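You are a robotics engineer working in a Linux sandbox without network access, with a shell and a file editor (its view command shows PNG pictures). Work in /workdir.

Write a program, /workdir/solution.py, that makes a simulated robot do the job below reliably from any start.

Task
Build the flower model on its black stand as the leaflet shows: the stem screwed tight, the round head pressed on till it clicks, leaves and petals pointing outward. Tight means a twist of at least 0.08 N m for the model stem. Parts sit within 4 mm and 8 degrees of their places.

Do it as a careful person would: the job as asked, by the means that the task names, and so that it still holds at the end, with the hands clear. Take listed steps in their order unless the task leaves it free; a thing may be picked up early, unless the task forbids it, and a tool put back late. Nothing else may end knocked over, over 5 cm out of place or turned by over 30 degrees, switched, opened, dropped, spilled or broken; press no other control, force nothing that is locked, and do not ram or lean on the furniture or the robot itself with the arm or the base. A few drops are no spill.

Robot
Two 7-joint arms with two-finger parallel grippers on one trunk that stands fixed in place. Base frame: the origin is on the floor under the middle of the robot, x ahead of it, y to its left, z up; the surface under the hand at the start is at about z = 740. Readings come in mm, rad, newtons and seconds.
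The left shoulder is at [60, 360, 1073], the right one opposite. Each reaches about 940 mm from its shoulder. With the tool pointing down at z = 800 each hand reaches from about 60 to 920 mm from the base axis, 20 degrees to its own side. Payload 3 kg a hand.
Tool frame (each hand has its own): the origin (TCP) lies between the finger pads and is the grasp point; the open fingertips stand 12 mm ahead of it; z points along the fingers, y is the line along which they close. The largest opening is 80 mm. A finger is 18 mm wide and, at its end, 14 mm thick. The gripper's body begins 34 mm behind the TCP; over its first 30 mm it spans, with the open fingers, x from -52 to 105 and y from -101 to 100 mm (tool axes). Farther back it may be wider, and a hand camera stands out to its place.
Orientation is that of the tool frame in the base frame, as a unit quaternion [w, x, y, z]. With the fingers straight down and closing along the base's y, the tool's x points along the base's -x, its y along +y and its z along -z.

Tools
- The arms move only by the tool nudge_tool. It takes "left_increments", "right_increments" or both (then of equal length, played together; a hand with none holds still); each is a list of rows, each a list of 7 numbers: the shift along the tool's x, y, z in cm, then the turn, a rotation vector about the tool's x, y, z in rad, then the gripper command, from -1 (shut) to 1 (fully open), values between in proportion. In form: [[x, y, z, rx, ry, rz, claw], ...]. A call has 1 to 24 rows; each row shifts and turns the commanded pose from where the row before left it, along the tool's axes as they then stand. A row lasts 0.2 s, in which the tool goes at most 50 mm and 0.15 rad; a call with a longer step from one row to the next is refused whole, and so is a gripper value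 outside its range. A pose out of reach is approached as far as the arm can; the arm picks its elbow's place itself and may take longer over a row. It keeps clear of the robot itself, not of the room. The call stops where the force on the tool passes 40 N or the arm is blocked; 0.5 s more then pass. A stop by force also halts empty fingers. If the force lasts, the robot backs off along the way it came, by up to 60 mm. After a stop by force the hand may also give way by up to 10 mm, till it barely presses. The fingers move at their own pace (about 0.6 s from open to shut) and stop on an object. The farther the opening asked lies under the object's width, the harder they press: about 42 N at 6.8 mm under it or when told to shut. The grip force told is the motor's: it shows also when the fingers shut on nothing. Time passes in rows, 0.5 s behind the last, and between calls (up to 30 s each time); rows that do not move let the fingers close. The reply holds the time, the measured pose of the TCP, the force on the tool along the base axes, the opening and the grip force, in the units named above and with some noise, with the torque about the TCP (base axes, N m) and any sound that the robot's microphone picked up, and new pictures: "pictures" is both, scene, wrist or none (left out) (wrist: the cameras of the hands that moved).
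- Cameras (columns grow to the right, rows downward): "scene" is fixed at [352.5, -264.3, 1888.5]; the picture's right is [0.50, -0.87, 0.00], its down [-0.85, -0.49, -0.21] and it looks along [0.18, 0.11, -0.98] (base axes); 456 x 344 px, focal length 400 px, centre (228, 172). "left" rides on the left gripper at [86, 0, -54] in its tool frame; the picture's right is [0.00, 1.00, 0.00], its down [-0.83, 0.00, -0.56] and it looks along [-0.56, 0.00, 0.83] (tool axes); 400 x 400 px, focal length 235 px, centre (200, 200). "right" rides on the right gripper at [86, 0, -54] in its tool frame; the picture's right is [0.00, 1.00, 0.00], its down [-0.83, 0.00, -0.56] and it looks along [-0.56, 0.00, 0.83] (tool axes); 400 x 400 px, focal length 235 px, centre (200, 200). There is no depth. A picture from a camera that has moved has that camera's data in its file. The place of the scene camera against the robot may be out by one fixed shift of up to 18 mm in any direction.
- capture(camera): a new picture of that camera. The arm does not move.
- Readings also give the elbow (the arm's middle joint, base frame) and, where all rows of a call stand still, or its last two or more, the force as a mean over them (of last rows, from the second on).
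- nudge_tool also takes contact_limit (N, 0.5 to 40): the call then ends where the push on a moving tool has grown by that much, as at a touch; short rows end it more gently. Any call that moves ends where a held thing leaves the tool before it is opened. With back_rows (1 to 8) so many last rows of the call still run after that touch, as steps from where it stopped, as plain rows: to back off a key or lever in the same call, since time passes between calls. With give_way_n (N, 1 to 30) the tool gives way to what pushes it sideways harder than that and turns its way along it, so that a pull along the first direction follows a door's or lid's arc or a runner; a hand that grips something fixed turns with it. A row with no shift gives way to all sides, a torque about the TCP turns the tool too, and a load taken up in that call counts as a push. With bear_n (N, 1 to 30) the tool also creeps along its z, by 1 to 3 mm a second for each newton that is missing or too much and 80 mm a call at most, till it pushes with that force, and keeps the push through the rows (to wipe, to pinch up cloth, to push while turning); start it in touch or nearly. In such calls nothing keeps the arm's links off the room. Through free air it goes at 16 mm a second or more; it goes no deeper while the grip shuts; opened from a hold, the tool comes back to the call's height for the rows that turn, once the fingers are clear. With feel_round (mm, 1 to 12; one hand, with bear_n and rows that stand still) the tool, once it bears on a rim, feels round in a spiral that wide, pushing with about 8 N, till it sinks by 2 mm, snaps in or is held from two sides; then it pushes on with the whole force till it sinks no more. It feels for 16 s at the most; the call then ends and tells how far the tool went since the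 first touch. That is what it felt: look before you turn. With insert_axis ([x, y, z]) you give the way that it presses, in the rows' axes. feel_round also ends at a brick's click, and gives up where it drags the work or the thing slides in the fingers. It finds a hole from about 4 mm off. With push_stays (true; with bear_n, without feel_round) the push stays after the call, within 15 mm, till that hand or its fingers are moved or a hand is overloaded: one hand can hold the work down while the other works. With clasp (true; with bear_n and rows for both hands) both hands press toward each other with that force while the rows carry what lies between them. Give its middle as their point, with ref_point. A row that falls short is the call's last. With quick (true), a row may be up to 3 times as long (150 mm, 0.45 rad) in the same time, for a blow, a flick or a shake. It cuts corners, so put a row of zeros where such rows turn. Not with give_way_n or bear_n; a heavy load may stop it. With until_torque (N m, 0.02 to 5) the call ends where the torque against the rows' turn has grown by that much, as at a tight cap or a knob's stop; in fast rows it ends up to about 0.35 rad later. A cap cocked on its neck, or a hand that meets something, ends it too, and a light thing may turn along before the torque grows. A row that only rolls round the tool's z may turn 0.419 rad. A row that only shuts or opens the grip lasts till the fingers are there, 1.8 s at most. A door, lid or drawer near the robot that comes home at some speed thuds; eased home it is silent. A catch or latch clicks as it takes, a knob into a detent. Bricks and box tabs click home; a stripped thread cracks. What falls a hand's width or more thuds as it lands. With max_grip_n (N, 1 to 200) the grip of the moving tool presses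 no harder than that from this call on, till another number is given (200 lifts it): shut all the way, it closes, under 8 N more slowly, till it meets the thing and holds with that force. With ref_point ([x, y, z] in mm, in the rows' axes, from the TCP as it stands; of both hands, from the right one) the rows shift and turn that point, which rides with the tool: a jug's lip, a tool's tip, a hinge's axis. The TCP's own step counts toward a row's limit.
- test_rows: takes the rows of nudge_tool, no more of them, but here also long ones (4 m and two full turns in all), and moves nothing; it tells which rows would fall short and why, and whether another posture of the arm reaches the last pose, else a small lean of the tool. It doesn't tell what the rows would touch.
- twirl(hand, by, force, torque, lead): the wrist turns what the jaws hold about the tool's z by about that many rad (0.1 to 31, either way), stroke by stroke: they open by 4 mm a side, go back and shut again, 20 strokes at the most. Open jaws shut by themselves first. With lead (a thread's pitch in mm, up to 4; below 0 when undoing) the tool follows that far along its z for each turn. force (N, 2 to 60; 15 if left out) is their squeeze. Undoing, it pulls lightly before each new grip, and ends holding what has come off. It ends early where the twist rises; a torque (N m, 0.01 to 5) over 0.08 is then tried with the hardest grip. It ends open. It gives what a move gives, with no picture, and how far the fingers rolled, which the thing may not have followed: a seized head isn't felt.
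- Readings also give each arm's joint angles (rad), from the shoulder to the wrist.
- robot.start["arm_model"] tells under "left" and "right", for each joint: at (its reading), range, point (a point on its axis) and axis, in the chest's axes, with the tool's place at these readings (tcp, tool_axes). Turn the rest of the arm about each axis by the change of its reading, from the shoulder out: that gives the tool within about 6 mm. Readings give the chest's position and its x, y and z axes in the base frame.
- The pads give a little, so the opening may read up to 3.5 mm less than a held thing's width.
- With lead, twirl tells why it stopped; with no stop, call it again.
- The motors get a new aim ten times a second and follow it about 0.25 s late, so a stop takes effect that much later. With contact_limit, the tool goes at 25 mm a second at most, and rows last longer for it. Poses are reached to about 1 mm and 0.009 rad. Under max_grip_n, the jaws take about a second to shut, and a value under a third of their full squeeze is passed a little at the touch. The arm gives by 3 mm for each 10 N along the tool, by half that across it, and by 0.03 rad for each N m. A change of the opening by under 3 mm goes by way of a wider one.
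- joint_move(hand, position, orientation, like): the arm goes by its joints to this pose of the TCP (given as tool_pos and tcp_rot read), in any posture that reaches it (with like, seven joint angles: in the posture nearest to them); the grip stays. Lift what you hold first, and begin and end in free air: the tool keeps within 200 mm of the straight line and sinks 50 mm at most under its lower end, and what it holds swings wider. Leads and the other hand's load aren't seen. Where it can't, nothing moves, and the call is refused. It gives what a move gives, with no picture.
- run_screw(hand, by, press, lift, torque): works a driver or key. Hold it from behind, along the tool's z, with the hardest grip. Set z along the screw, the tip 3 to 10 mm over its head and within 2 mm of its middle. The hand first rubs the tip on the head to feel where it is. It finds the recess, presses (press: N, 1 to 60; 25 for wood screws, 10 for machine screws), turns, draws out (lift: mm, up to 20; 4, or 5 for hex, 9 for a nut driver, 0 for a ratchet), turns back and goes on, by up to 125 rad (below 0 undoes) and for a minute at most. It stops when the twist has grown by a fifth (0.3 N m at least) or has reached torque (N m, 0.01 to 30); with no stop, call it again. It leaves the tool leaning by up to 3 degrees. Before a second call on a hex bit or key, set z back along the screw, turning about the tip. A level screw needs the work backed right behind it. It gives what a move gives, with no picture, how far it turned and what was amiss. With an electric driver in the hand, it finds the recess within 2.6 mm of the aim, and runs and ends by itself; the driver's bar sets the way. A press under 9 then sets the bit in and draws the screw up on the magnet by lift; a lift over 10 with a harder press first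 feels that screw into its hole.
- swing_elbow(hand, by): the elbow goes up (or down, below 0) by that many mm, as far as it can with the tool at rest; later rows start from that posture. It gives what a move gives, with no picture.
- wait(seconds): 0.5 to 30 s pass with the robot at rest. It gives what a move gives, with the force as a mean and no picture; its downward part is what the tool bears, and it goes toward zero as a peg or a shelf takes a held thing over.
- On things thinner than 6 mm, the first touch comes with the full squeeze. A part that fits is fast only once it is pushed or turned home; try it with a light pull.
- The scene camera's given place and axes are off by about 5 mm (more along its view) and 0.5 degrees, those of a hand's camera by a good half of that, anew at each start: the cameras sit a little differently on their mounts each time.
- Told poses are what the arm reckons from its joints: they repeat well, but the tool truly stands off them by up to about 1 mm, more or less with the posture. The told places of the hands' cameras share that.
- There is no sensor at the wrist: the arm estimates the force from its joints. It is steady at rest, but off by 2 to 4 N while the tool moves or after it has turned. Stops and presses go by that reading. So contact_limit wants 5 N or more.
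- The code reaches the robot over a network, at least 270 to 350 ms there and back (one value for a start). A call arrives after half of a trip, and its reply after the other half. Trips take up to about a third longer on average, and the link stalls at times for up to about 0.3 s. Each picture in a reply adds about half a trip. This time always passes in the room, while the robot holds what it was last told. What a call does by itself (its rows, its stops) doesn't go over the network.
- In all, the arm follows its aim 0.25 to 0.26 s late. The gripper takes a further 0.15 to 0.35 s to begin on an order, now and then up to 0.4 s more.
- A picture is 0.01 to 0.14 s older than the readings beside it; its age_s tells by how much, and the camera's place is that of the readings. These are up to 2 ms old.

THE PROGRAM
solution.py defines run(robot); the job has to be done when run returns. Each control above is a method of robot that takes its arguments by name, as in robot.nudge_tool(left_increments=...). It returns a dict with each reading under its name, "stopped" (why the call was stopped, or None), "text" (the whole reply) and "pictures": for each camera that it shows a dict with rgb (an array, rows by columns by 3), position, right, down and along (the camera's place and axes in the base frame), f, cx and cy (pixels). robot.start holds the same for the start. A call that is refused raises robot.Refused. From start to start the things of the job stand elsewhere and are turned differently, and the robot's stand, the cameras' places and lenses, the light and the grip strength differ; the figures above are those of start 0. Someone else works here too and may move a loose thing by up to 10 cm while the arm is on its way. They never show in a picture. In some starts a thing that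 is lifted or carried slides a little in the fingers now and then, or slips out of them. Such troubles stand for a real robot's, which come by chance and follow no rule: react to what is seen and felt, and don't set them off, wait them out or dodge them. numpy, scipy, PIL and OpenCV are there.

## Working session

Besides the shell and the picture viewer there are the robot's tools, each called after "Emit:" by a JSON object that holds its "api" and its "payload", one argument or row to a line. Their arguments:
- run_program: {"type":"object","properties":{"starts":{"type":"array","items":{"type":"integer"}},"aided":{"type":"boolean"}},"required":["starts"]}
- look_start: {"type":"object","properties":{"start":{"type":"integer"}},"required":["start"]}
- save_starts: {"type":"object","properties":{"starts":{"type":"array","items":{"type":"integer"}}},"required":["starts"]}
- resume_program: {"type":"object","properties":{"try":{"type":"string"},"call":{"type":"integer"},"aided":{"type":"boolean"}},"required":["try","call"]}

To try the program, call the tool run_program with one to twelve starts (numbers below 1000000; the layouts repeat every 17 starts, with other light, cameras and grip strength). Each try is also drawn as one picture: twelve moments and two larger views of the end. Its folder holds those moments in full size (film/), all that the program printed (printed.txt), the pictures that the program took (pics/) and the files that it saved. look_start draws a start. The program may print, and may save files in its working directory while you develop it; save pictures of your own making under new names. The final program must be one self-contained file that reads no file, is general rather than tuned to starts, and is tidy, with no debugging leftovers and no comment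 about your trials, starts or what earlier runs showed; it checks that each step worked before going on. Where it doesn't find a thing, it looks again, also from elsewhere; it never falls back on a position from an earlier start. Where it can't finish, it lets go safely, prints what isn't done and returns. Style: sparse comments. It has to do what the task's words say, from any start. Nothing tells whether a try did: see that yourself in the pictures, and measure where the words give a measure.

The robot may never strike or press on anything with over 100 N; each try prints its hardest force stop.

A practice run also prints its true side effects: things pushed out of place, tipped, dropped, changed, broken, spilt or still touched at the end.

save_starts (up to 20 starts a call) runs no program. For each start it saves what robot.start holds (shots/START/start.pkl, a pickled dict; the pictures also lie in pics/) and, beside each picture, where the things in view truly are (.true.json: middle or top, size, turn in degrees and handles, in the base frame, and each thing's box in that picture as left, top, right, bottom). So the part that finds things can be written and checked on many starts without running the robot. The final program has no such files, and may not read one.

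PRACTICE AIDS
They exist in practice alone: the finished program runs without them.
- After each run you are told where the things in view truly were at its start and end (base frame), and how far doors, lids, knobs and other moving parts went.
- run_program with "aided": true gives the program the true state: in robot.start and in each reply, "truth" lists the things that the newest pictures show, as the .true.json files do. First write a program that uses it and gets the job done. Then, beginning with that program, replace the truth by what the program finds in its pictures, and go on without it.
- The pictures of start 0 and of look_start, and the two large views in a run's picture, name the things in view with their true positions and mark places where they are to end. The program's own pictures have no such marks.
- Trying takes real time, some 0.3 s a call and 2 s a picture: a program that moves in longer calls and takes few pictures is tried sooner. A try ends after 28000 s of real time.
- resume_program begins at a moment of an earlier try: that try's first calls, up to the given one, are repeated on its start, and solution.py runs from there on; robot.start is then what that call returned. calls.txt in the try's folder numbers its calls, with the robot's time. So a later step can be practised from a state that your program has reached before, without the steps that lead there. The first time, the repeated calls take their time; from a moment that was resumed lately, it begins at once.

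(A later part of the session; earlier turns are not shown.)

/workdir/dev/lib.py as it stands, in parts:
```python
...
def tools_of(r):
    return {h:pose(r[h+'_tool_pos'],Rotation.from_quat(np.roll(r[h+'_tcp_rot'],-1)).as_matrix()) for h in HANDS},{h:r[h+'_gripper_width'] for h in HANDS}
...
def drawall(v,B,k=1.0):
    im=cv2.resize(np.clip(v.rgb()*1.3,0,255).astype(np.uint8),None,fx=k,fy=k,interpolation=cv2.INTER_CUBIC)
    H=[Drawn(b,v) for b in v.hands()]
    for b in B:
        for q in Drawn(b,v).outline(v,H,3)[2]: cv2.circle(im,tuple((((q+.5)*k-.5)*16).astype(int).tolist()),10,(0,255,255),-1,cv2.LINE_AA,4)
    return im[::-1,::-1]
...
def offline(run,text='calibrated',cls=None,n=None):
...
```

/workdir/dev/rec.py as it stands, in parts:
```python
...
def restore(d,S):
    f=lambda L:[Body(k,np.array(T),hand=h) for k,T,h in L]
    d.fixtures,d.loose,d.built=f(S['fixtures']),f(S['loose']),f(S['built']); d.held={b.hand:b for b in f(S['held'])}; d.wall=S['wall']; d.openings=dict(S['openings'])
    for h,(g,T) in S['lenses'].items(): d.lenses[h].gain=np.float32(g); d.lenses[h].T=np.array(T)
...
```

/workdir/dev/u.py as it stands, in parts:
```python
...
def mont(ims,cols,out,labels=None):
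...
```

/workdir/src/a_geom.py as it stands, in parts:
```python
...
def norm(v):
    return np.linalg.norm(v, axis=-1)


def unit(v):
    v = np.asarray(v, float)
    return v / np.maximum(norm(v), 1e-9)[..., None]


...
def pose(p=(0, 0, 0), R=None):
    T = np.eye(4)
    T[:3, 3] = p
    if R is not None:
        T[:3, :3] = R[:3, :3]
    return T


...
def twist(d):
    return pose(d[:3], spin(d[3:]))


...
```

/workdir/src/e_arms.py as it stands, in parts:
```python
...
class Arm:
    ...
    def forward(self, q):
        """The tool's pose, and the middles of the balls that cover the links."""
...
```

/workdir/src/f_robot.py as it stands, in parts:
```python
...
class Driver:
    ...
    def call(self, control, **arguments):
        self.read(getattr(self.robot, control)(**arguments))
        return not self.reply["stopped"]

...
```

View /workdir/runs/007_start32/film.png

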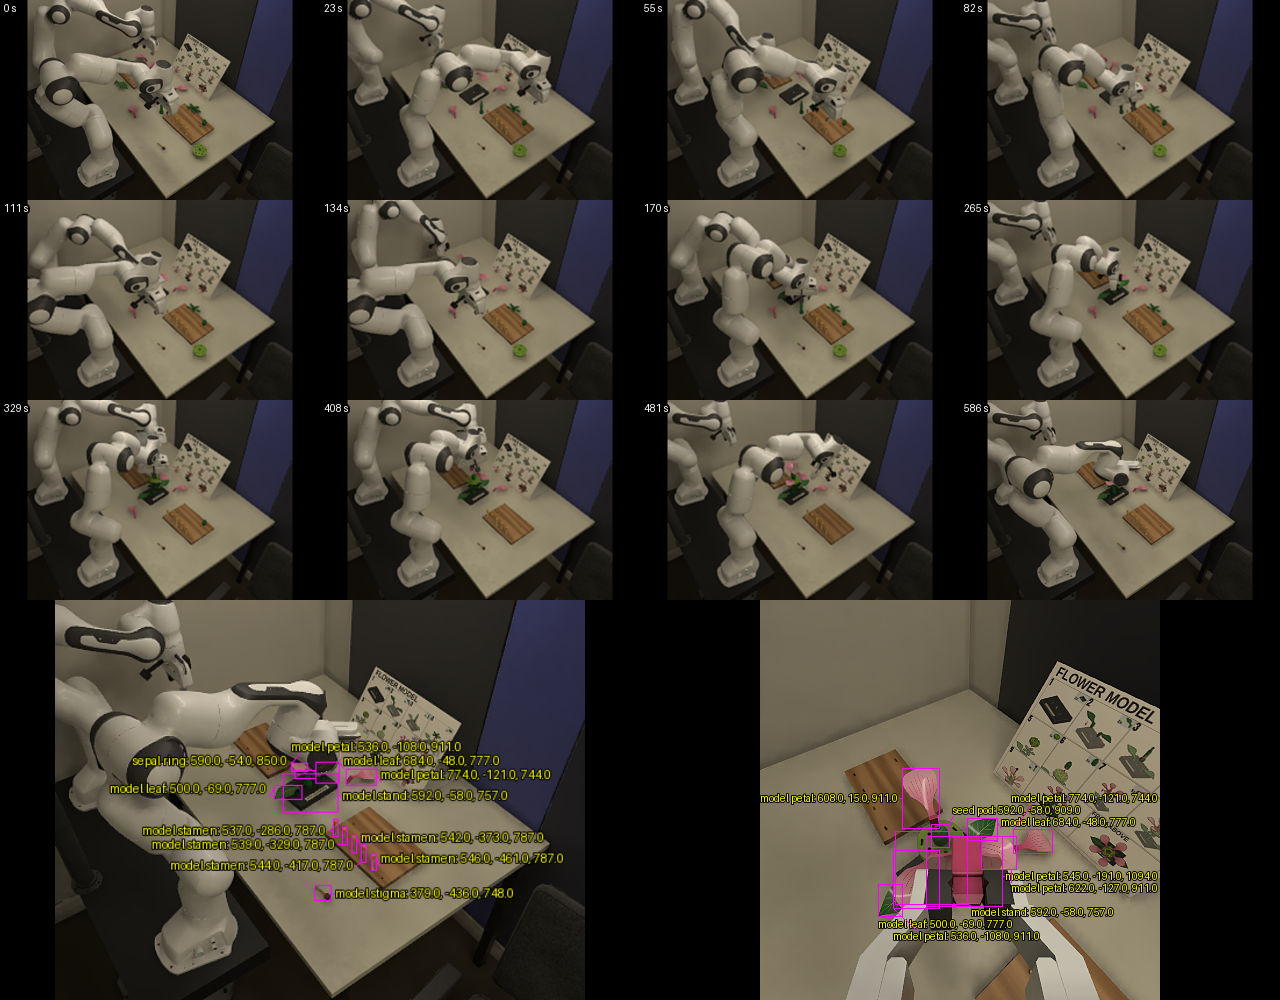

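```bash
cd /workdir && cat > dev/n.sh <<'E'
#!/bin/bash
# n.sh run from to
grep -v '^left_\|^right_\|^chest\|^time' /workdir/runs/$1/notes.txt | sed 's/  */ /g; s/\[ /[/g; s/\(left\|right\) joints allow[^]]*]//' | awk -v a=${2:-0} -v b=${3:-9999} '$1+0>=a && $1+0<=b' | cut -c1-230
E
chmod +x dev/n.sh; dev/n.sh 007_start32 286; echo; dev/n.sh 007_start20 105 238 | grep -v 'look\|at grip\|moved'|head -48; grep -A3 'twirl' runs/007_start20/notes.txt | head -1;  grep 'rolled\|strokes' runs/007_start20/notes.txt
```

```text
287 549s look 0.91 249 [-1.33 0.3 1.27 -0.41 -0.31 -0.17]
289 552s look 0.94 576 [0.27 0.17 -0.79 0.01 -0.06 -0.02]
290 553s at grip [0.45 -0.09 0.19 -0.1 0.07 -0.21]
291 555s shut 13.40 27.80 [4.4 -1.2 1.3]
298 568s pass look 0.80 440 [-0.63 -0.03 -1.25 0.3 0.54 -0.32]
300 571s pass look 0.79 518 [-0.21 -0.2 -1.55 0.47 0.28 -0.26]
302 574s pass shut {'left': 13.4, 'right': 13.0} {'left': array([2.3, -0.3, 2.1]), 'right': array([0.9, -1.6, 2.1])}

105 191s measure [144, 146, 117, 123] [393, 397, 163, 195] off [-0.47 -0.4 58.37 -0.44 0.71 2.32] grip [-1.56 -0.21 0.32 0.19 0.82 -2.11]
108 194s measure [148, 150, 85, 92] [448, 453, 160, 183] off [1.5 1.32 17.67 -0.01 -0.19 1.28] grip [-1.59 -0.23 0.29 0.22 0.85 -3.33]
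110 198s down [0.96 0.29 4.07 -0.03 -0.03 -0.14] [0.5 2.2 -1. ] 
111 201s bear 5 [1.01 0.2 4.07 -0.03 -0.03 -0.14] [-0.4 2. 3.9] 
113 201s measure [151, 154, 69, 79] [450, 453, 164, 190] off [0.06 0.07 3.92 -0.22 1.01 0.01] grip [-2.06 -0.19 0.57 0.38 1.83 -3.53]
114 266s twirl [1.18 1.36 1.53 3.82 0.73 -169.52] time: 265.9
115 286s twirl [0.35 -0.02 1.61 -0.29 1.42 4.51] time: 285.8
120 290s placed 0.95 0.96 [-0.15 0.03 0.61 0.3 -0.31 -0.82] base [0.46 0.09 -0.12 0.03 -0. -0.04]
120 290s PLAN sepal [('right', 0.1, 11), ('right', 0.0, 0)]
127 300s shut 24.80 30.40 [0.2 -1.7 -1. ]
129 304s watch 1.08 1.08
131 304s measure [300, 315, 95, 173] [50, 54, 76, 82] off [-0.16 -0.07 74.97 0.28 0.24 0.1 ] grip [0.13 -0.25 0.23 -0.48 0.11 -0.11]
134 306s measure [290, 308, 95, 184] [40, 40, 84, 87] off [0.34 0.07 34.99 -0.14 -0.17 0.45] grip [0.08 -0.25 0.27 -0.44 0.04 -0.12]
136 312s down [0.12 -0.16 0.69 -0.03 -0.14 0.09] [0.1 -1.5 -0.1] 
137 314s bear 5 [0.22 -0.18 0.69 -0.03 -0.14 0.09] [-1.3 -2.1 4.6] 
139 314s measure [230, 265, 49, 90] [50, 50, 46, 52] off [-0.14 -0.29 0.63 -0.24 -0.14 0.22] grip [0.17 -0.23 0.18 -0.32 0.24 -0.33]
140 317s pull [-0.23 -0.31 0.63 -0.35 -0.17 0.12] [0. -1.6 1. ] 
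146 325s placed 0.92 0.95 [0.01 -0.29 0.91 0.04 -0.15 0.12] base [0.29 -0.52 0.06 0.01 -0. 0.12]
146 325s PLAN head [('right', 0.0, 0), ('right', 0.0, 0)]
153 335s shut 13.60 30.30 [0.7 0.2 0.7]
155 339s watch 0.59 0.59
157 339s measure [346, 351, 67, 67] [12, 13, 51, 55] off [-0.31 1.04 59.66 -0.11 0.97 0.21] grip [-1.03 -0.31 0.41 -0.46 0.7 -0.07]
160 341s measure [348, 351, 100, 115] [21, 27, 60, 66] off [-0.43 -0.54 18.97 0.34 0.03 -0.67] grip [-1.03 -0.3 0.41 -0.49 0.67 -0.13]
162 345s down [1.13 -0.06 15.08 -0.14 -0.15 -0.11] [1.3 -0.3 -1. ] 
163 347s bear 6 [1.42 -0.07 14.98 -0.14 -0.15 -0.11] [-0.6 -1.4 4.8] 
164 349s bear 12 [1.37 -0.42 15.08 -0.15 -0.27 -0.11] [-1.1 -0.5 10.3] 
165 352s bear 20 [2.32 -0.12 14.78 -0.28 -0.37 -0.03] [-1.3 -0.4 20.3] 
166 354s bear 28 [3.7 -0.12 14.69 -0.4 -0.47 -0.03] [-2. 1.3 27.1] 
168 354s measure [346, 354, 85, 158] [21, 25, 53, 59] off [3.23 0.18 14.3 -0.83 1.56 -0.44] grip [-1.01 -0.26 0.26 -1.37 2.54 0.27]
169 357s pull [2.19 0.09 14.1 -0.75 1.21 -0.35] [2.1 3.7 9.5] 
175 365s placed 0.06 0.86 [0.6 3.82 0.23 1.82 2.84 -2.07] base [0.02 -0.14 0.41 0.01 0. 0.2 ]
175 365s PLAN pod [('right', 0.0, 0), ('right', 0.0, 3)]
181 374s shut 25.80 29.80 [-0.4 1.6 0.3]
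183 378s watch 0.86 0.69
186 380s measure [124, 130, 45, 54] [13, 349, 10, 164] off [-2.42 2.13 67.83 -0.27 0.3 -2.64] grip [-0.14 -0.2 -0.81 -0.14 -0.28 0.53]
189 382s measure [122, 126, 29, 44] [21, 336, 11, 158] off [1.82 1.25 28.32 0.36 0.03 2.52] grip [-0.21 -0.21 -0.76 -0.05 -0.13 -0.53]
191 387s down [0.04 -0.32 -1.11 0.05 -0.15 0.11] [0.1 0.4 -1. ] 
192 389s bear 6 [-0.48 -0.29 -10.15 -0.04 -0.09 0.11] [-1.3 0.1 -0.2] 
193 392s bear 12 [-1.74 0.16 -17.52 0.45 0.27 0.12] [-0.9 0.5 11. ] 
195 392s measure [42, 45, 5, 11] [31, 373, 16, 108] off [-2.26 -0.58 -17.46 0.2 1.19 2.72] grip [-0.27 -0.23 -0.81 -0.34 -1.03 -2.76]
196 394s pull [-1.77 -1.05 -17.13 -0.43 1.06 2.54] [-0.7 0.5 1.3] 
202 402s placed 0.02 0.07 [-2.24 0.23 1.78 -2.09 -0.88 -3.92] base [1.68 1.25 -0.1 0.03 -0.07 3.75]
202 402s PLAN petal [('left', 0.1, 18), ('left', 0.0, 8)]
208 412s shut 13.40 30.30 [-4.1 -0.7 0.8]
212 422s watch 0.94 0.71
215 426s measure [114, 141, 126, 146] [18, 372, 5, 129] off [-7.15 3.73 59.01 -0.09 1.23 2.71] grip [-0.04 0.23 -1.7 0.01 1.22 0.48]
218 428s measure [76, 96, 124, 167] [24, 464, 10, 108] off [-2.37 4.09 17.6 -0.25 0.06 6.17] grip [0.78 0.28 -2. 0.29 1.28 0.68]
220 432s down [0.06 -0.02 -0.9 0. -0.16 -0.33] [0.2 0.6 -0.4] 
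114 266s twirl [   1.18    1.36    1.53    3.82    0.73 -169.52] time: 265.9
fingers rolled: 18.675
strokes: 7
fingers rolled: 0.035
strokes: 2
```

```bash
cd /workdir && cat > dev/v.py <<'E'
# v.py run call...  : views at these calls with the bodies as last noted
import sys; sys.path.insert(0,'/workdir/dev')
from lib import *
run=sys.argv[1]; ims=[]; lab=[]; plain='-p' in sys.argv; k=1.0
args=[a for a in sys.argv[2:] if a!='-p']
d=offline(run,n=99999); S=pickle.load(open(f'/workdir/runs/{run}/states.pkl','rb'))
ns=[n for a in args for n in d.V if int(a.split(':')[0])<=n<=int(a.split(':')[-1])]
k=2.0 if len(ns)<=2 else 1.33 if len(ns)<=3 else 1.0
for n in ns:
    restore(d,([s for s in S if s[0]>=n] or S[-1:])[0][2])
    ims.append(drawall(d.V[n],[] if plain else d.built+d.loose+list(d.held.values()),k)); lab.append('%d %s'%(n,d.V[n].hand))
mont(ims,min(4,len(ims)),'/workdir/tmp/a.png',lab)
E
python3 dev/v.py 007_start20 -p 155:176
```

```text
(no output)
```

View /workdir/tmp/a.png

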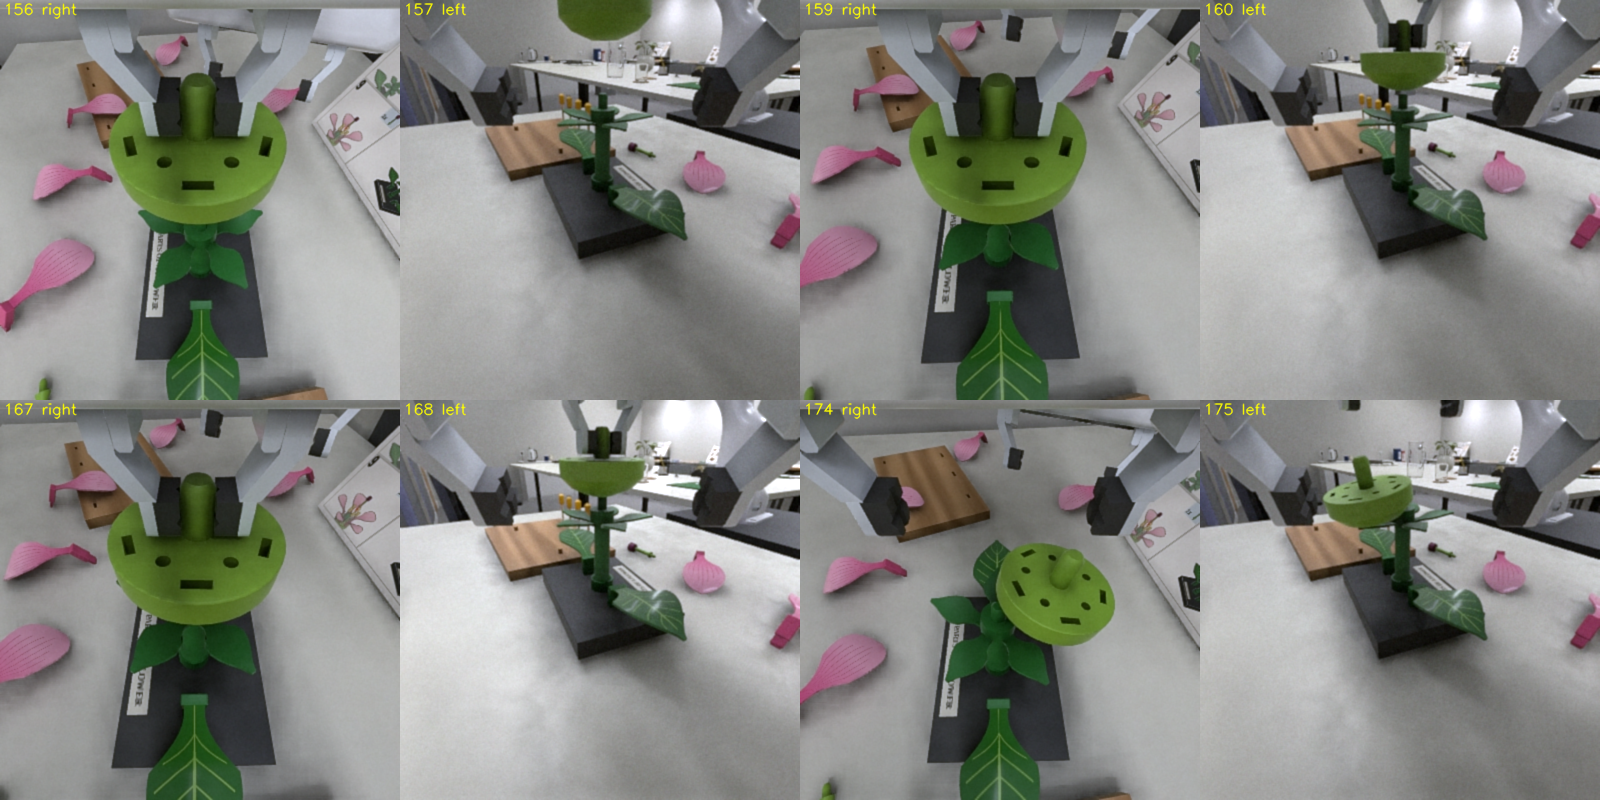

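```bash
cd /workdir && cat > tmp/a.py <<'E'
import sys; sys.path.insert(0,'dev')
from lib import *
for run in ('007_start32','007_start20'):
  d=offline(run); L=d.L; last=L[0][2]
  for i,(n,k,r) in enumerate(L):
    if n=='joint_move':
        h=k['hand']; q0=np.array(last[h+'_joint angles']); q1=np.array(k['like']); P=np.array([d.arms[h].forward(q)[0][:3,3] for q in np.linspace(q0,q1,30)])
        sink=min(P[0,2],P[-1,2])-P[:,2].min(); dev=norm(np.cross(P-P[0],unit(P[-1]-P[0]))).max()
        if isinstance(r,str) or sink>25 or dev>100 or i>290 or norm(np.array(r[h+'_joint angles'])-q1)>.08: print(i,h,q0,q1,'sink %.0f dev %.0f'%(sink,dev), 'REF' if isinstance(r,str) else '%.2f'%norm(np.array(r[h+'_joint angles'])-q1))
    if not isinstance(r,str) and 'left_tool_pos' in r: last=r
print(L[110][2]['stopped']); print([k for k in L[114][2] if k[:4] not in('left','righ')])
E
python3 tmp/a.py; python3 dev/v.py 007_start32 296:300 214
```

```text
9 left [ 0.21  0.37 -0.09  1.71  0.06  1.2   0.09] [-0.57 -0.08  0.73  2.31  0.11  1.21  0.09] sink 0 dev 18 0.09
11 right [-0.19 -0.56  0.05  2.73  0.03  0.98 -0.16] [ 1.12 -0.03 -0.81  2.26  0.08  1.2   0.27] sink 0 dev 11 0.09
19 right [-0.13  0.39 -0.07  1.68  0.    1.21 -0.19] [ 0.23 -0.04 -0.48  2.29 -0.1   1.2  -0.19] sink 0 dev 12 0.20
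23 left [ 0.34  0.15  0.07  2.43 -0.03  0.56 -1.93] [ 0.57  0.04 -0.14  2.58  0.01  0.52 -0.89] sink 0 dev 1 0.23
25 left [ 0.4   0.04  0.02  2.59 -0.01  0.52 -0.87] [ 1.31  0.2  -0.69  2.43  0.24  0.57  1.74] sink 7 dev 8 0.12
32 right [-0.81  0.27  1.03  2.36 -0.38  0.67 -3.41] [0.27 0.04 0.02 2.51 0.01 0.6  1.6 ] sink 22 dev 23 0.36
34 right [ 0.02  0.04  0.27  2.51 -0.01  0.61  1.6 ] [ 0.69 -0.01 -0.6   2.57 -0.02  0.59 -1.2 ] sink 0 dev 3 1.10
98 left [ 0.65  0.7  -0.    1.78 -0.57  0.46 -1.88] [ 0.02 -0.89  0.11  2.82  0.09  1.21  0.06] sink 0 dev 121 0.02
208 right [ 0.69  0.26 -0.01  2.47 -0.32  0.85 -0.3 ] [ 0.49 -0.01  0.12  2.15  0.13  0.9  -0.82] sink 0 dev 22 0.11
265 right [0.45 1.23 0.02 0.85 0.84 1.05 1.36] [-0.16 -0.89  0.01  2.82  0.01  1.21 -0.15] sink 0 dev 188 0.02
293 right [0.36 0.31 0.08 1.97 0.11 0.87 1.54] [-0.16 -0.89  0.01  2.82  0.01  1.21 -0.15] sink 0 dev 70 0.02
294 left [ 0.2   0.78  0.05  1.6  -0.07  0.74 -2.39] [ 0.54  0.48  0.07  1.34  1.2   1.48 -1.8 ] sink 0 dev 49 0.06
295 left [ 0.51  0.48  0.11  1.33  1.18  1.48 -1.79] [ 0.42  0.65  0.23  1.42  1.13  1.35 -2.01] sink 0 dev 5 0.05
296 right [-0.15 -0.89  0.01  2.82  0.01  1.21 -0.14] [-0.17 -0.47  0.15  2.72  1.69  0.96  0.97] sink 4 dev 36 0.06
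306 left [ 0.33  0.65  0.24  1.38  1.09  1.45 -1.98] [ 0.02 -0.89  0.11  2.82  0.09  1.21  0.06] sink 0 dev 57 0.01
307 right [-0.07 -0.31  0.2   2.62  1.85  0.85  0.89] [-0.04  0.17  0.37  2.26  1.78  1.31 -3.06] sink 1 dev 11 REF
308 right [-0.07 -0.31  0.2   2.62  1.85  0.85  0.89] [ 0.18 -0.13  0.16  2.25  1.77  1.29 -2.74] sink 0 dev 17 REF
309 right [-0.07 -0.31  0.2   2.62  1.85  0.85  0.89] [-0.07 -0.48  0.41  2.38  1.85  1.36 -2.53] sink 0 dev 28 REF
310 right [-0.07 -0.31  0.2   2.62  1.85  0.85  0.89] [ 0.03 -0.26  0.35  2.5   1.88  1.34 -2.88] sink 0 dev 16 REF
311 right [-0.07 -0.31  0.2   2.62  1.85  0.85  0.89] [ 0.02 -0.43  0.11  2.58  1.69  0.8   1.11] sink 0 dev 1 0.01
312 right [ 0.04 -0.43  0.1   2.58  1.69  0.8   1.11] [-0.04  0.17  0.37  2.26  1.78  1.31 -3.06] sink 0 dev 11 REF
11 right [-0.47 -0.76  0.03  2.76  0.02  1.14 -0.46] [ 1.1  -0.03 -0.79  2.26  0.08  1.2   0.27] sink 0 dev 32 0.10
19 right [-0.1   0.38 -0.09  1.69  0.01  1.21 -0.2 ] [ 0.23 -0.05 -0.47  2.29 -0.1   1.2  -0.19] sink 0 dev 12 0.20
25 left [ 0.39  0.04  0.02  2.57 -0.01  0.54 -0.88] [ 1.31  0.19 -0.7   2.42  0.22  0.59  1.74] sink 7 dev 7 0.13
32 right [-0.76  0.22  1.03  2.48 -0.34  0.58 -3.38] [0.15 0.01 0.21 2.62 0.   0.51 1.67] sink 14 dev 15 0.42
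34 right [-0.14  0.02  0.5   2.62 -0.01  0.51  1.67] [-0.03 -0.05  0.18  2.69  0.01  0.5  -1.17] sink 0 dev 3 0.20
100 left [ 0.73  0.91  0.03  1.36  0.15  0.77 -1.04] [ 0.02 -0.89  0.11  2.82  0.09  1.21  0.06] sink 0 dev 145 0.01
103 left [ 0.03 -0.89  0.11  2.82  0.08  1.21  0.06] [ 0.41  0.76  0.03  1.41  0.45  1.06 -1.9 ] sink 0 dev 107 0.01
232 left [ 0.66  0.79  0.12  1.37  0.04  0.89 -1.1 ] [ 0.02 -0.89  0.11  2.82  0.09  1.21  0.06] sink 0 dev 129 0.03
stopped in row 5 (right hand): the force on the tool changed by as much as was asked; the commanded pose now lies on the row's line, as far along as the tool got
['stopped', 'text', 'time', 'chest position', 'chest axes', 'fingers rolled', 'strokes', 'pictures']
```

View /workdir/tmp/a.png

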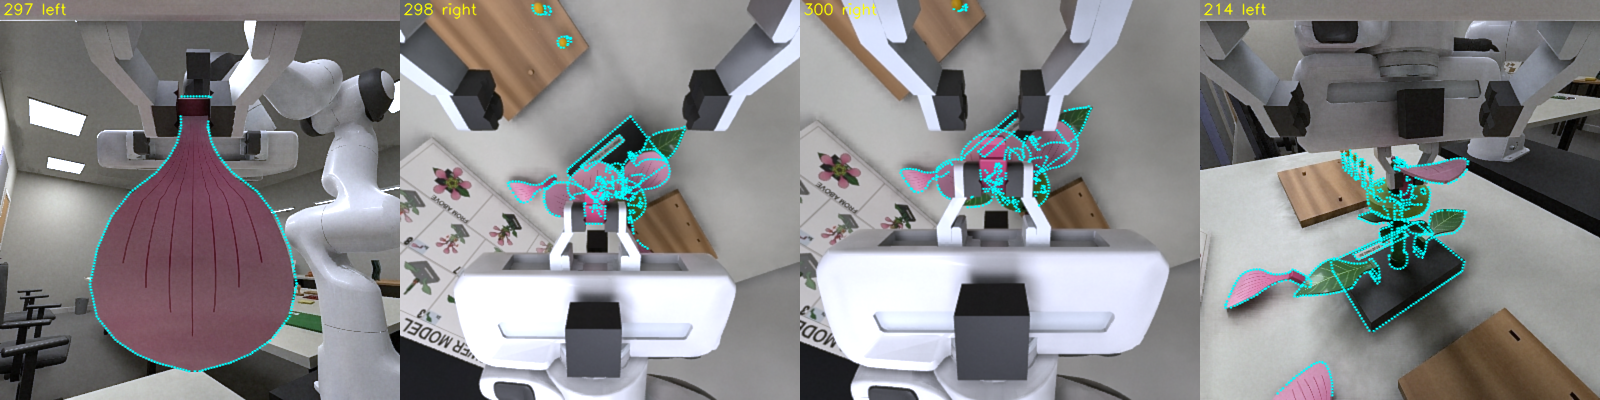

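```bash
cd /workdir && cat > tmp/a.py <<'E'
import sys; sys.path.insert(0,'dev')
from lib import *
res={}
for run in ('007_start32','007_start20'):
  L=pickle.load(open(f'runs/{run}/log.pkl','rb')); A={};B={}
  for i,(n,k,r) in enumerate(L):
    if isinstance(r,str) or n in('start','capture'): continue
    T=tools_of(r)[0]; h=k.get('hand') or ('left' if 'left_increments' in k else 'right')
    if n=='joint_move':
        A[h]=pose(k['position'],Rotation.from_quat(np.roll(k['orientation'],-1)).as_matrix()); B[h]=T[h]; d=np.zeros(3); c='joint'
    elif n=='nudge_tool' and not r['stopped'] and 'bear_n' not in k and h in A:
        p=A[h][:3,3].copy()
        for row in k[h+'_increments']: M=twist(np.array(row[:6])*[10,10,10,1,1,1]); A[h]=A[h]@M; B[h]=B[h]@M
        d=A[h][:3,3]-p; c='still' if norm(d)<.1 else 'short' if norm(d)<8 else 'down' if d[2]<0 else 'up'
    else: A.pop(h,0); continue
    res.setdefault(c,[]).append(np.r_[T[h][:3,3]-A[h][:3,3],T[h][:3,3]-B[h][:3,3]])
    if run[-2:]=='32' and 95<i<160: print(i,h,c,d,res[c][-1])
for c,v in res.items(): print(c,len(v),np.mean(v,0),np.std(v,0))
E
python3 tmp/a.py
```

```text
96 right still [0. 0. 0.] [-0.07  0.07 -0.43  0.71 -0.28 -0.3 ]
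97 right up [ 0.   -0.01 50.  ] [-0.27 -0.32 -0.33  0.42 -0.58 -0.2 ]
98 left joint [0. 0. 0.] [-0.4  0.6 -0.3  0.   0.   0. ]
99 right joint [0. 0. 0.] [ 0.26 -1.75  0.02  0.    0.    0.  ]
102 right down [  0.02   1.12 -41.28] [ 0.24  0.03 -0.3  -0.    1.74 -0.32]
105 right short [-0.53 -1.09 -2.9 ] [-0.23  0.02 -0.1  -0.47  1.73 -0.12]
116 right joint [0. 0. 0.] [ 0.03 -0.83 -0.5   0.    0.    0.  ]
118 right down [-14.32   0.54 -36.93] [-0.75 -0.17  0.33 -0.71  0.65  0.81]
120 right down [ -5.99  -0.82 -19.52] [-0.06  0.15  0.45  0.01  0.95  0.91]
121 right still [0. 0. 0.] [0.04 0.15 0.55 0.11 0.95 1.01]
122 right up [ 0.18  0.12 50.  ] [-0.63 -0.17  0.15 -0.66  0.69  0.61]
123 right joint [0. 0. 0.] [-0.59 -0.31 -0.39  0.    0.    0.  ]
124 left joint [0. 0. 0.] [-0.2  -0.56  0.47  0.    0.    0.  ]
127 right down [ -1.44  -0.84 -38.36] [0.15 0.03 0.17 0.71 0.31 0.56]
130 right short [-0.14 -0.63 -3.28] [-0.71 -0.04  0.14 -0.16  0.24  0.54]
131 right down [  0.95   0.44 -32.48] [-0.66  0.32  1.22 -0.14  0.56  1.61]
142 right joint [0. 0. 0.] [ 0.32 -0.18 -0.09  0.    0.    0.  ]
143 right joint [0. 0. 0.] [-0.36 -0.31  0.4   0.    0.    0.  ]
145 right down [ -0.1    1.7  -40.04] [-0.16  0.09 -0.26  0.02  0.36 -0.66]
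147 right down [ -0.11  -0.24 -19.56] [ 0.16 -0.17  0.9   0.24  0.07  0.5 ]
148 right still [0. 0. 0.] [-0.14  0.03  0.   -0.06  0.27 -0.4 ]
149 right up [ 0.07 -0.06 50.  ] [-0.62  0.09 -0.1  -0.3   0.39 -0.5 ]
150 right joint [0. 0. 0.] [-0.27  0.24 -0.73  0.    0.    0.  ]
151 right joint [0. 0. 0.] [ 0.54 -0.63  0.19  0.    0.    0.  ]
152 left joint [0. 0. 0.] [-0.31 -0.33  0.06  0.    0.    0.  ]
155 right down [ -1.11  -0.42 -39.56] [ 0.05 -0.81  0.06 -0.62 -0.05 -0.13]
158 right short [ 0.66  1.16 -5.06] [-0.4  -0.07  0.02 -1.09  0.7  -0.17]
joint 107 [ 0.03  0.06 -0.05  0.    0.    0.  ] [0.37 0.52 0.37 0.   0.   0.  ]
down 61 [-0.09 -0.02  0.23 -0.09 -0.07  0.18] [0.31 0.29 0.49 0.5  0.69 0.6 ]
still 20 [-0.08 -0.02 -0.02 -0.14 -0.05 -0.09] [0.25 0.29 0.33 0.39 0.59 0.44]
up 18 [-0.23 -0.1  -0.17 -0.23 -0.16 -0.2 ] [0.42 0.27 0.31 0.48 0.65 0.46]
short 16 [-0.12  0.04  0.05 -0.18  0.03 -0.02] [0.29 0.29 0.32 0.53 0.86 0.55]
```

```bash
cd /workdir && cat > dev/c.py <<'E'
# c.py run from to : calls with pose and force
import sys; sys.path.insert(0,'/workdir/dev')
from lib import *
L=pickle.load(open(f'/workdir/runs/{sys.argv[1]}/log.pkl','rb'))
for a in sys.argv[2:]:
  for i in range(int(a.split(':')[0]),min(len(L),int(a.split(':')[-1])+1)):
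    n,k,r=L[i]
    if n in('capture','start'): continue
    if isinstance(r,str): print(i,n,'REFUSED',r); continue
    h=k.get('hand') or ('left' if 'left_increments' in k else 'right'); rows=np.array(k.get(h+'_increments',[[0]*7]))
    print(i,n[:5],h[0],rows[:,:3].sum(0)*10,'c%.0f'%(rows[-1,6]*40+40),{x:y for x,y in k.items() if not isinstance(y,(list,str))},r[h+'_tool_pos'],'F',r[h+'_ft_force'],'M',r[h+'_moment'][2],'w',r[h+'_gripper_width'],r.get('heard',''),(r['stopped'] or '')[-200:][:90])
E
python3 dev/c.py 007_start32 109:112 131:138 162:169 216:224
```

```text
110 twirl r [0 0 0] c40 {'by': 20, 'force': 25, 'torque': 0.12, 'lead': 2} [592.0, -58.4, 840.5] F [-3.6, 2.9, -0.6] M 0.58 w 28.2  the twist at the wrist rose to the torque asked for
111 nudge r [0. 0. 0.] c25 {} [592.0, -58.4, 840.5] F [-3.7, 2.9, -0.5] M 0.6 w 25.2  
112 nudge r [  0.   0. -45.] c25 {} [592.6, -58.7, 885.4] F [-4.3, 3.8, -1.8] M 0.62 w 25.2  
131 nudge r [-1.65 -0.07 32.45] c0 {'contact_limit': 6} [591.9, -60.4, 862.6] F [-1.7, 1.5, 2.6] M 0.04 w 24.8  
132 nudge r [0. 0. 0.] c0 {'bear_n': 5} [592.0, -60.3, 862.6] F [-2.4, 0.4, 4.0] M -0.03 w 24.8  
135 nudge r [ 0.08 -0.05 -2.5 ] c0 {} [591.9, -60.3, 862.6] F [-0.9, 1.2, -0.8] M -0.02 w 24.8  
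136 nudge r [0. 0. 0.] c0 {'bear_n': 5} [592.1, -60.3, 862.6] F [-4.6, 0.7, 5.9] M 0.01 w 24.8  
137 nudge r [0. 0. 0.] c33 {} [592.0, -60.3, 862.7] F [0.2, 1.9, -1.1] M -0.04 w 32.8  
138 nudge r [  0.   0. -45.] c33 {} [591.4, -59.4, 904.0] F [0.0, 2.3, -2.2] M 0.04 w 32.8  
162 nudge r [0. 0. 0.] c0 {'bear_n': 20} [592.1, -58.2, 904.5] F [-7.5, -5.9, 19.4] M -0.03 w 13.7  
163 nudge r [0. 0. 0.] c0 {'bear_n': 28} [592.8, -57.1, 901.8] F [-7.6, -5.9, 27.4] M -0.2 w 13.7  
166 nudge r [-0.1  -0.06 -9.4 ] c0 {} [592.6, -57.1, 901.7] F [-0.5, -0.7, 8.9] M -0.11 w 13.7  
167 nudge r [0. 0. 0.] c0 {'bear_n': 28} [592.8, -57.1, 901.7] F [-6.3, -4.5, 26.7] M -0.17 w 13.7  
168 nudge r [0. 0. 0.] c21 {} [592.6, -57.1, 901.7] F [-0.2, 1.1, 1.2] M -0.17 w 20.6  
169 nudge r [  0.   0. -45.] c21 {} [591.6, -58.2, 932.4] F [-1.4, 2.2, -0.7] M -0.19 w 20.6  
216 nudge r [ 3.09  0.03 14.27] c0 {'contact_limit': 6} [599.7, -26.2, 910.5] F [-0.5, -0.7, 1.5] M -0.1 w 13.4  stopped in row 5 (right hand): the force on the tool changed by as much as was asked; the 
217 nudge r [0. 0. 0.] c0 {'bear_n': 6} [599.9, -26.2, 910.4] F [-1.9, -1.0, 6.6] M -0.03 w 13.4  
218 nudge r [0. 0. 0.] c0 {'bear_n': 12} [600.0, -26.2, 910.4] F [-3.7, -1.7, 10.5] M -0.05 w 13.4  
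221 nudge r [-0.79 -0.01 -4.53] c0 {} [599.9, -26.3, 910.5] F [-0.7, 0.7, 3.6] M -0.1 w 13.4  
222 nudge r [0. 0. 0.] c0 {'bear_n': 12} [600.0, -26.2, 910.4] F [-3.2, -0.9, 11.6] M -0.17 w 13.4  
223 nudge r [0. 0. 0.] c20 {} [599.8, -26.4, 910.4] F [-0.2, 0.2, 1.1] M -0.13 w 20.4  
224 nudge r [  0.   0. -45.] c20 {} [597.5, -33.6, 949.2] F [-0.8, -0.4, -2.1] M -0.1 w 20.4  
```

```bash
cd /workdir && cat > solution.py <<'E'
def run(robot):
    def show(r):
        c=robot.capture(camera='right'); print({t['name'][6:]:(t['centre'],t['yaw'],t['tilt']) for t in c['truth'] if t['name'] in('model stem','model stand')}, r.get('fingers rolled'), r.get('strokes'), r.get('heard'), r['stopped'], r['right_moment'], r['time'])
    show(robot.start)
    for t in (0.12,0.16,0.22,0.3,0.45,0.8):
        print(t,end=' '); show(robot.twirl(hand='right',by=1.0,force=25,torque=t,lead=1.5))
E
```

```text
(no output)
```

Emit:
{"api": "resume_program", "payload": {
  "try": "007_start32",
  "call": 110,
  "aided": true
}}

```text
start 32: the program ran to its end; ended at 350 s after 13 calls; force stops 0; side effects: none; picture: runs/008_start32/film.png
truly, at the start (base frame, mm): model stand middle [592.0, -58.0, 757.0], turned 6.0 degrees; model leaf middle [454.0, 157.0, 743.0], turned -67.0 degrees; model leaf middle [596.0, 408.0, 743.0], turned 137.0 degrees; sepal ring middle [726.0, -319.0, 759.0], turned -103.0 degrees; seed pod middle [686.0, -466.0, 778.0], turned -17.0 degrees; model petal middle [754.0, 346.0, 744.0], turned 106.0 degrees; model petal middle [773.0, 209.0, 744.0], turned 26.0 degrees; model petal middle [748.0, 67.0, 744.0], turned -77.0 degrees; model petal middle [774.0, -121.0, 744.0], turned -16.0 degrees; model petal middle [392.0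, -110.0, 744.0], turned 71.0 degrees; model stamen middle [537.0, -286.0, 787.0], turned -87.0 degrees; model stamen middle [539.0, -329.0, 787.0], turned -87.0 degrees; model stamen middle [542.0, -373.0, 787.0], turned -87.0 degrees; model stamen middle [544.0, -417.0, 787.0], turned -87.0 degrees; model stamen middle [546.0, -461.0, 787.0], turned -87.0 degrees; model stigma middle [379.0, -436.0, 748.0], turned 7.0 degrees
truly, at the end (base frame, mm): model stand middle [592.0, -59.0, 757.0], turned 6.0 degrees; model leaf middle [500.0, -69.0, 777.0], turned -174.0 degrees; model leaf middle [684.0, -48.0, 777.0], turned 6.0 degrees; sepal ring middle [726.0, -319.0, 759.0], turned -103.0 degrees; seed pod middle [686.0, -466.0, 778.0], turned -17.0 degrees; model petal middle [754.0, 346.0, 744.0], turned 106.0 degrees; model petal middle [773.0, 209.0, 744.0], turned 26.0 degrees; model petal middle [748.0, 67.0, 744.0], turned -77.0 degrees; model petal middle [774.0, -121.0, 744.0], turned -16.0 degrees; model petal middle [392.0, -110.0, 744.0], turned 71.0 degrees; model stamen middle [537.0, -286.0, 787.0], turned -87.0 degrees; model stamen middle [539.0, -329.0, 787.0], turned -87.0 degrees; model stamen middle [542.0, -373.0, 787.0], turned -87.0 degrees; model stamen middle [544.0, -417.0, 787.0], turned -87.0 degrees; model stamen middle [546.0, -461.0, 787.0], turned -87.0 degrees; model stigma middle [379.0, -436.0, 748.0], turned 7.0 degrees
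{'stand': ([592.0, -58.0, 757.0], 6.0, 0), 'stem': ([592.0, -58.0, 818.0], -140.0, 0)} 18.012 8 None the twist at the wrist rose to the torque asked for [-0.67, 0.15, 0.58] 264.9
0.12 {'stand': ([592.0, -58.0, 757.0], 6.0, 0), 'stem': ([592.0, -58.0, 818.0], -139.0, 0)} 0.035 2 None the twist at the wrist rose to the torque asked for [-0.64, -0.1, 0.72] 277.2
0.16 {'stand': ([592.0, -58.0, 757.0], 6.0, 0)} 0.035 2 None the twist at the wrist rose to the torque asked for [-0.72, -0.02, 0.72] 289.9
0.22 {'stand': ([592.0, -58.0, 757.0], 6.0, 0)} 0.297 2 None the twist at the wrist rose to the torque asked for [-0.69, 0.16, 0.95] 304.3
0.3 {'stand': ([592.0, -58.0, 757.0], 6.0, 0)} 0.995 1 None None [-0.9, 0.32, 0.93] 320.4
0.45 {'stand': ([592.0, -58.0, 757.0], 6.0, 0)} 0.995 1 None None [-0.84, 0.14, 0.84] 335.4
0.8 {'stand': ([592.0, -59.0, 757.0], 6.0, 0)} 0.995 1 None None [-1.04, 0.21, 0.93] 349.4
```

```bash
cd /workdir && ls -la . src dev tmp runs 2>/dev/null | head -120 && wc -l src/*.py dev/*.py
```

```text
.:
total 40
drwxr-xr-x  9 agent agent 4096 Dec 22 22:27 .
drwxr-xr-x 22 root  root  4096 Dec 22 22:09 ..
drwxr-xr-x  2 agent agent 4096 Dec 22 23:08 dev
drwxr-xr-x  2 agent agent 4096 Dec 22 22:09 pics
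drwxr-xr-x 13 agent agent 4096 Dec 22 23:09 runs
drwxr-xr-x 19 agent agent 4096 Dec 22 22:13 shots
-rw-r--r--  1 agent agent  455 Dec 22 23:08 solution.py
drwxr-xr-x  2 agent agent 4096 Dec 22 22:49 src
drwxr-xr-x  3 agent agent 4096 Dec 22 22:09 start0
drwxr-xr-x  2 agent agent 4096 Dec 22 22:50 tmp

dev:
total 68
drwxr-xr-x 2 agent agent 4096 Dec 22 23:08 .
drwxr-xr-x 9 agent agent 4096 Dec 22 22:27 ..
-rw-r--r-- 1 agent agent 4100 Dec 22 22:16 base0.py
-rw-r--r-- 1 agent agent  776 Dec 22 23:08 c.py
-rw-r--r-- 1 agent agent  783 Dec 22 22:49 dry.py
-rw-r--r-- 1 agent agent 3854 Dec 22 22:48 lib.py
-rw-r--r-- 1 agent agent  620 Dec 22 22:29 mkshapes.py
-rw-r--r-- 1 agent agent  694 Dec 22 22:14 mont.py
-rwxr-xr-x 1 agent agent  238 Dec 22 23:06 n.sh
-rw-r--r-- 1 agent agent 2048 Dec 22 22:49 rec.py
-rw-r--r-- 1 agent agent 5990 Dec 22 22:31 shapefit.py
-rw-r--r-- 1 agent agent  795 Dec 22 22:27 shapes0.py
-rw-r--r-- 1 agent agent  544 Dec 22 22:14 tab.py
-rw-r--r-- 1 agent agent 1461 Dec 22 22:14 u.py
-rw-r--r-- 1 agent agent  712 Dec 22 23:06 v.py

runs:
total 52
drwxr-xr-x 13 agent agent 4096 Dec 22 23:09 .
drwxr-xr-x  9 agent agent 4096 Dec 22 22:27 ..
drwxr-xr-x  3 agent agent 4096 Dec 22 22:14 002_start1
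drwxr-xr-x  4 agent agent 4096 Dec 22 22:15 003_start0
drwxr-xr-x  4 agent agent 4096 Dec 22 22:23 004_start14
drwxr-xr-x  4 agent agent 4096 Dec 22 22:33 005_start0
drwxr-xr-x  4 agent agent 4096 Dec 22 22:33 005_start14
drwxr-xr-x  4 agent agent 4096 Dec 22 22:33 005_start15
drwxr-xr-x  4 agent agent 4096 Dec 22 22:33 005_start3
drwxr-xr-x  4 agent agent 4096 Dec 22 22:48 006_start19
drwxr-xr-x  4 agent agent 4096 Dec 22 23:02 007_start20
drwxr-xr-x  4 agent agent 4096 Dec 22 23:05 007_start32
drwxr-xr-x  4 agent agent 4096 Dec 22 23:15 008_start32

src:
total 96
drwxr-xr-x 2 agent agent  4096 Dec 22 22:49 .
drwxr-xr-x 9 agent agent  4096 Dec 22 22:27 ..
-rw-r--r-- 1 agent agent  5490 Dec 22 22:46 a_geom.py
-rw-r--r-- 1 agent agent  4723 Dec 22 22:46 b_shapes.py
-rw-r--r-- 1 agent agent 12769 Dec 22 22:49 c_vision.py
-rw-r--r-- 1 agent agent 11444 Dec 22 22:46 d_find.py
-rw-r--r-- 1 agent agent  7379 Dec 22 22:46 e_arms.py
-rw-r--r-- 1 agent agent  5711 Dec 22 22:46 f_robot.py
-rw-r--r-- 1 agent agent  8248 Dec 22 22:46 g_plan.py
-rw-r--r-- 1 agent agent  2961 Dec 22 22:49 h_survey.py
-rw-r--r-- 1 agent agent  8829 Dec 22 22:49 i_build.py

tmp:
total 10572
drwxr-xr-x 2 agent agent    4096 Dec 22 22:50 .
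drwxr-xr-x 9 agent agent    4096 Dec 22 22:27 ..
-rw-r--r-- 1 agent agent  839801 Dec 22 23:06 a.png
-rw-r--r-- 1 agent agent    1069 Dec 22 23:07 a.py
-rw-r--r-- 1 agent agent 2928448 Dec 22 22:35 b.png
-rw-r--r-- 1 agent agent    1461 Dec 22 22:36 cal.pkl
-rw-r--r-- 1 agent agent    1681 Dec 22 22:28 left14.pkl
-rw-r--r-- 1 agent agent 2513868 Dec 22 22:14 m0.png
-rw-r--r-- 1 agent agent 2016184 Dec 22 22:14 m12.png
-rw-r--r-- 1 agent agent 2486188 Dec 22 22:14 m6.png
-rw-r--r-- 1 agent agent    2281 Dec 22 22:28 right14.pkl
-rw-r--r-- 1 agent agent     162 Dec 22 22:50 run_dev.py
-rw-r--r-- 1 agent agent     247 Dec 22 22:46 run_survey.py
  189 src/a_geom.py
   74 src/b_shapes.py
  270 src/c_vision.py
  213 src/d_find.py
  152 src/e_arms.py
  132 src/f_robot.py
  148 src/g_plan.py
   64 src/h_survey.py
  173 src/i_build.py
   78 dev/base0.py
   11 dev/c.py
   15 dev/dry.py
   64 dev/lib.py
    9 dev/mkshapes.py
   13 dev/mont.py
   32 dev/rec.py
   90 dev/shapefit.py
   10 dev/shapes0.py
   10 dev/tab.py
   31 dev/u.py
   12 dev/v.py
 1790 total
```

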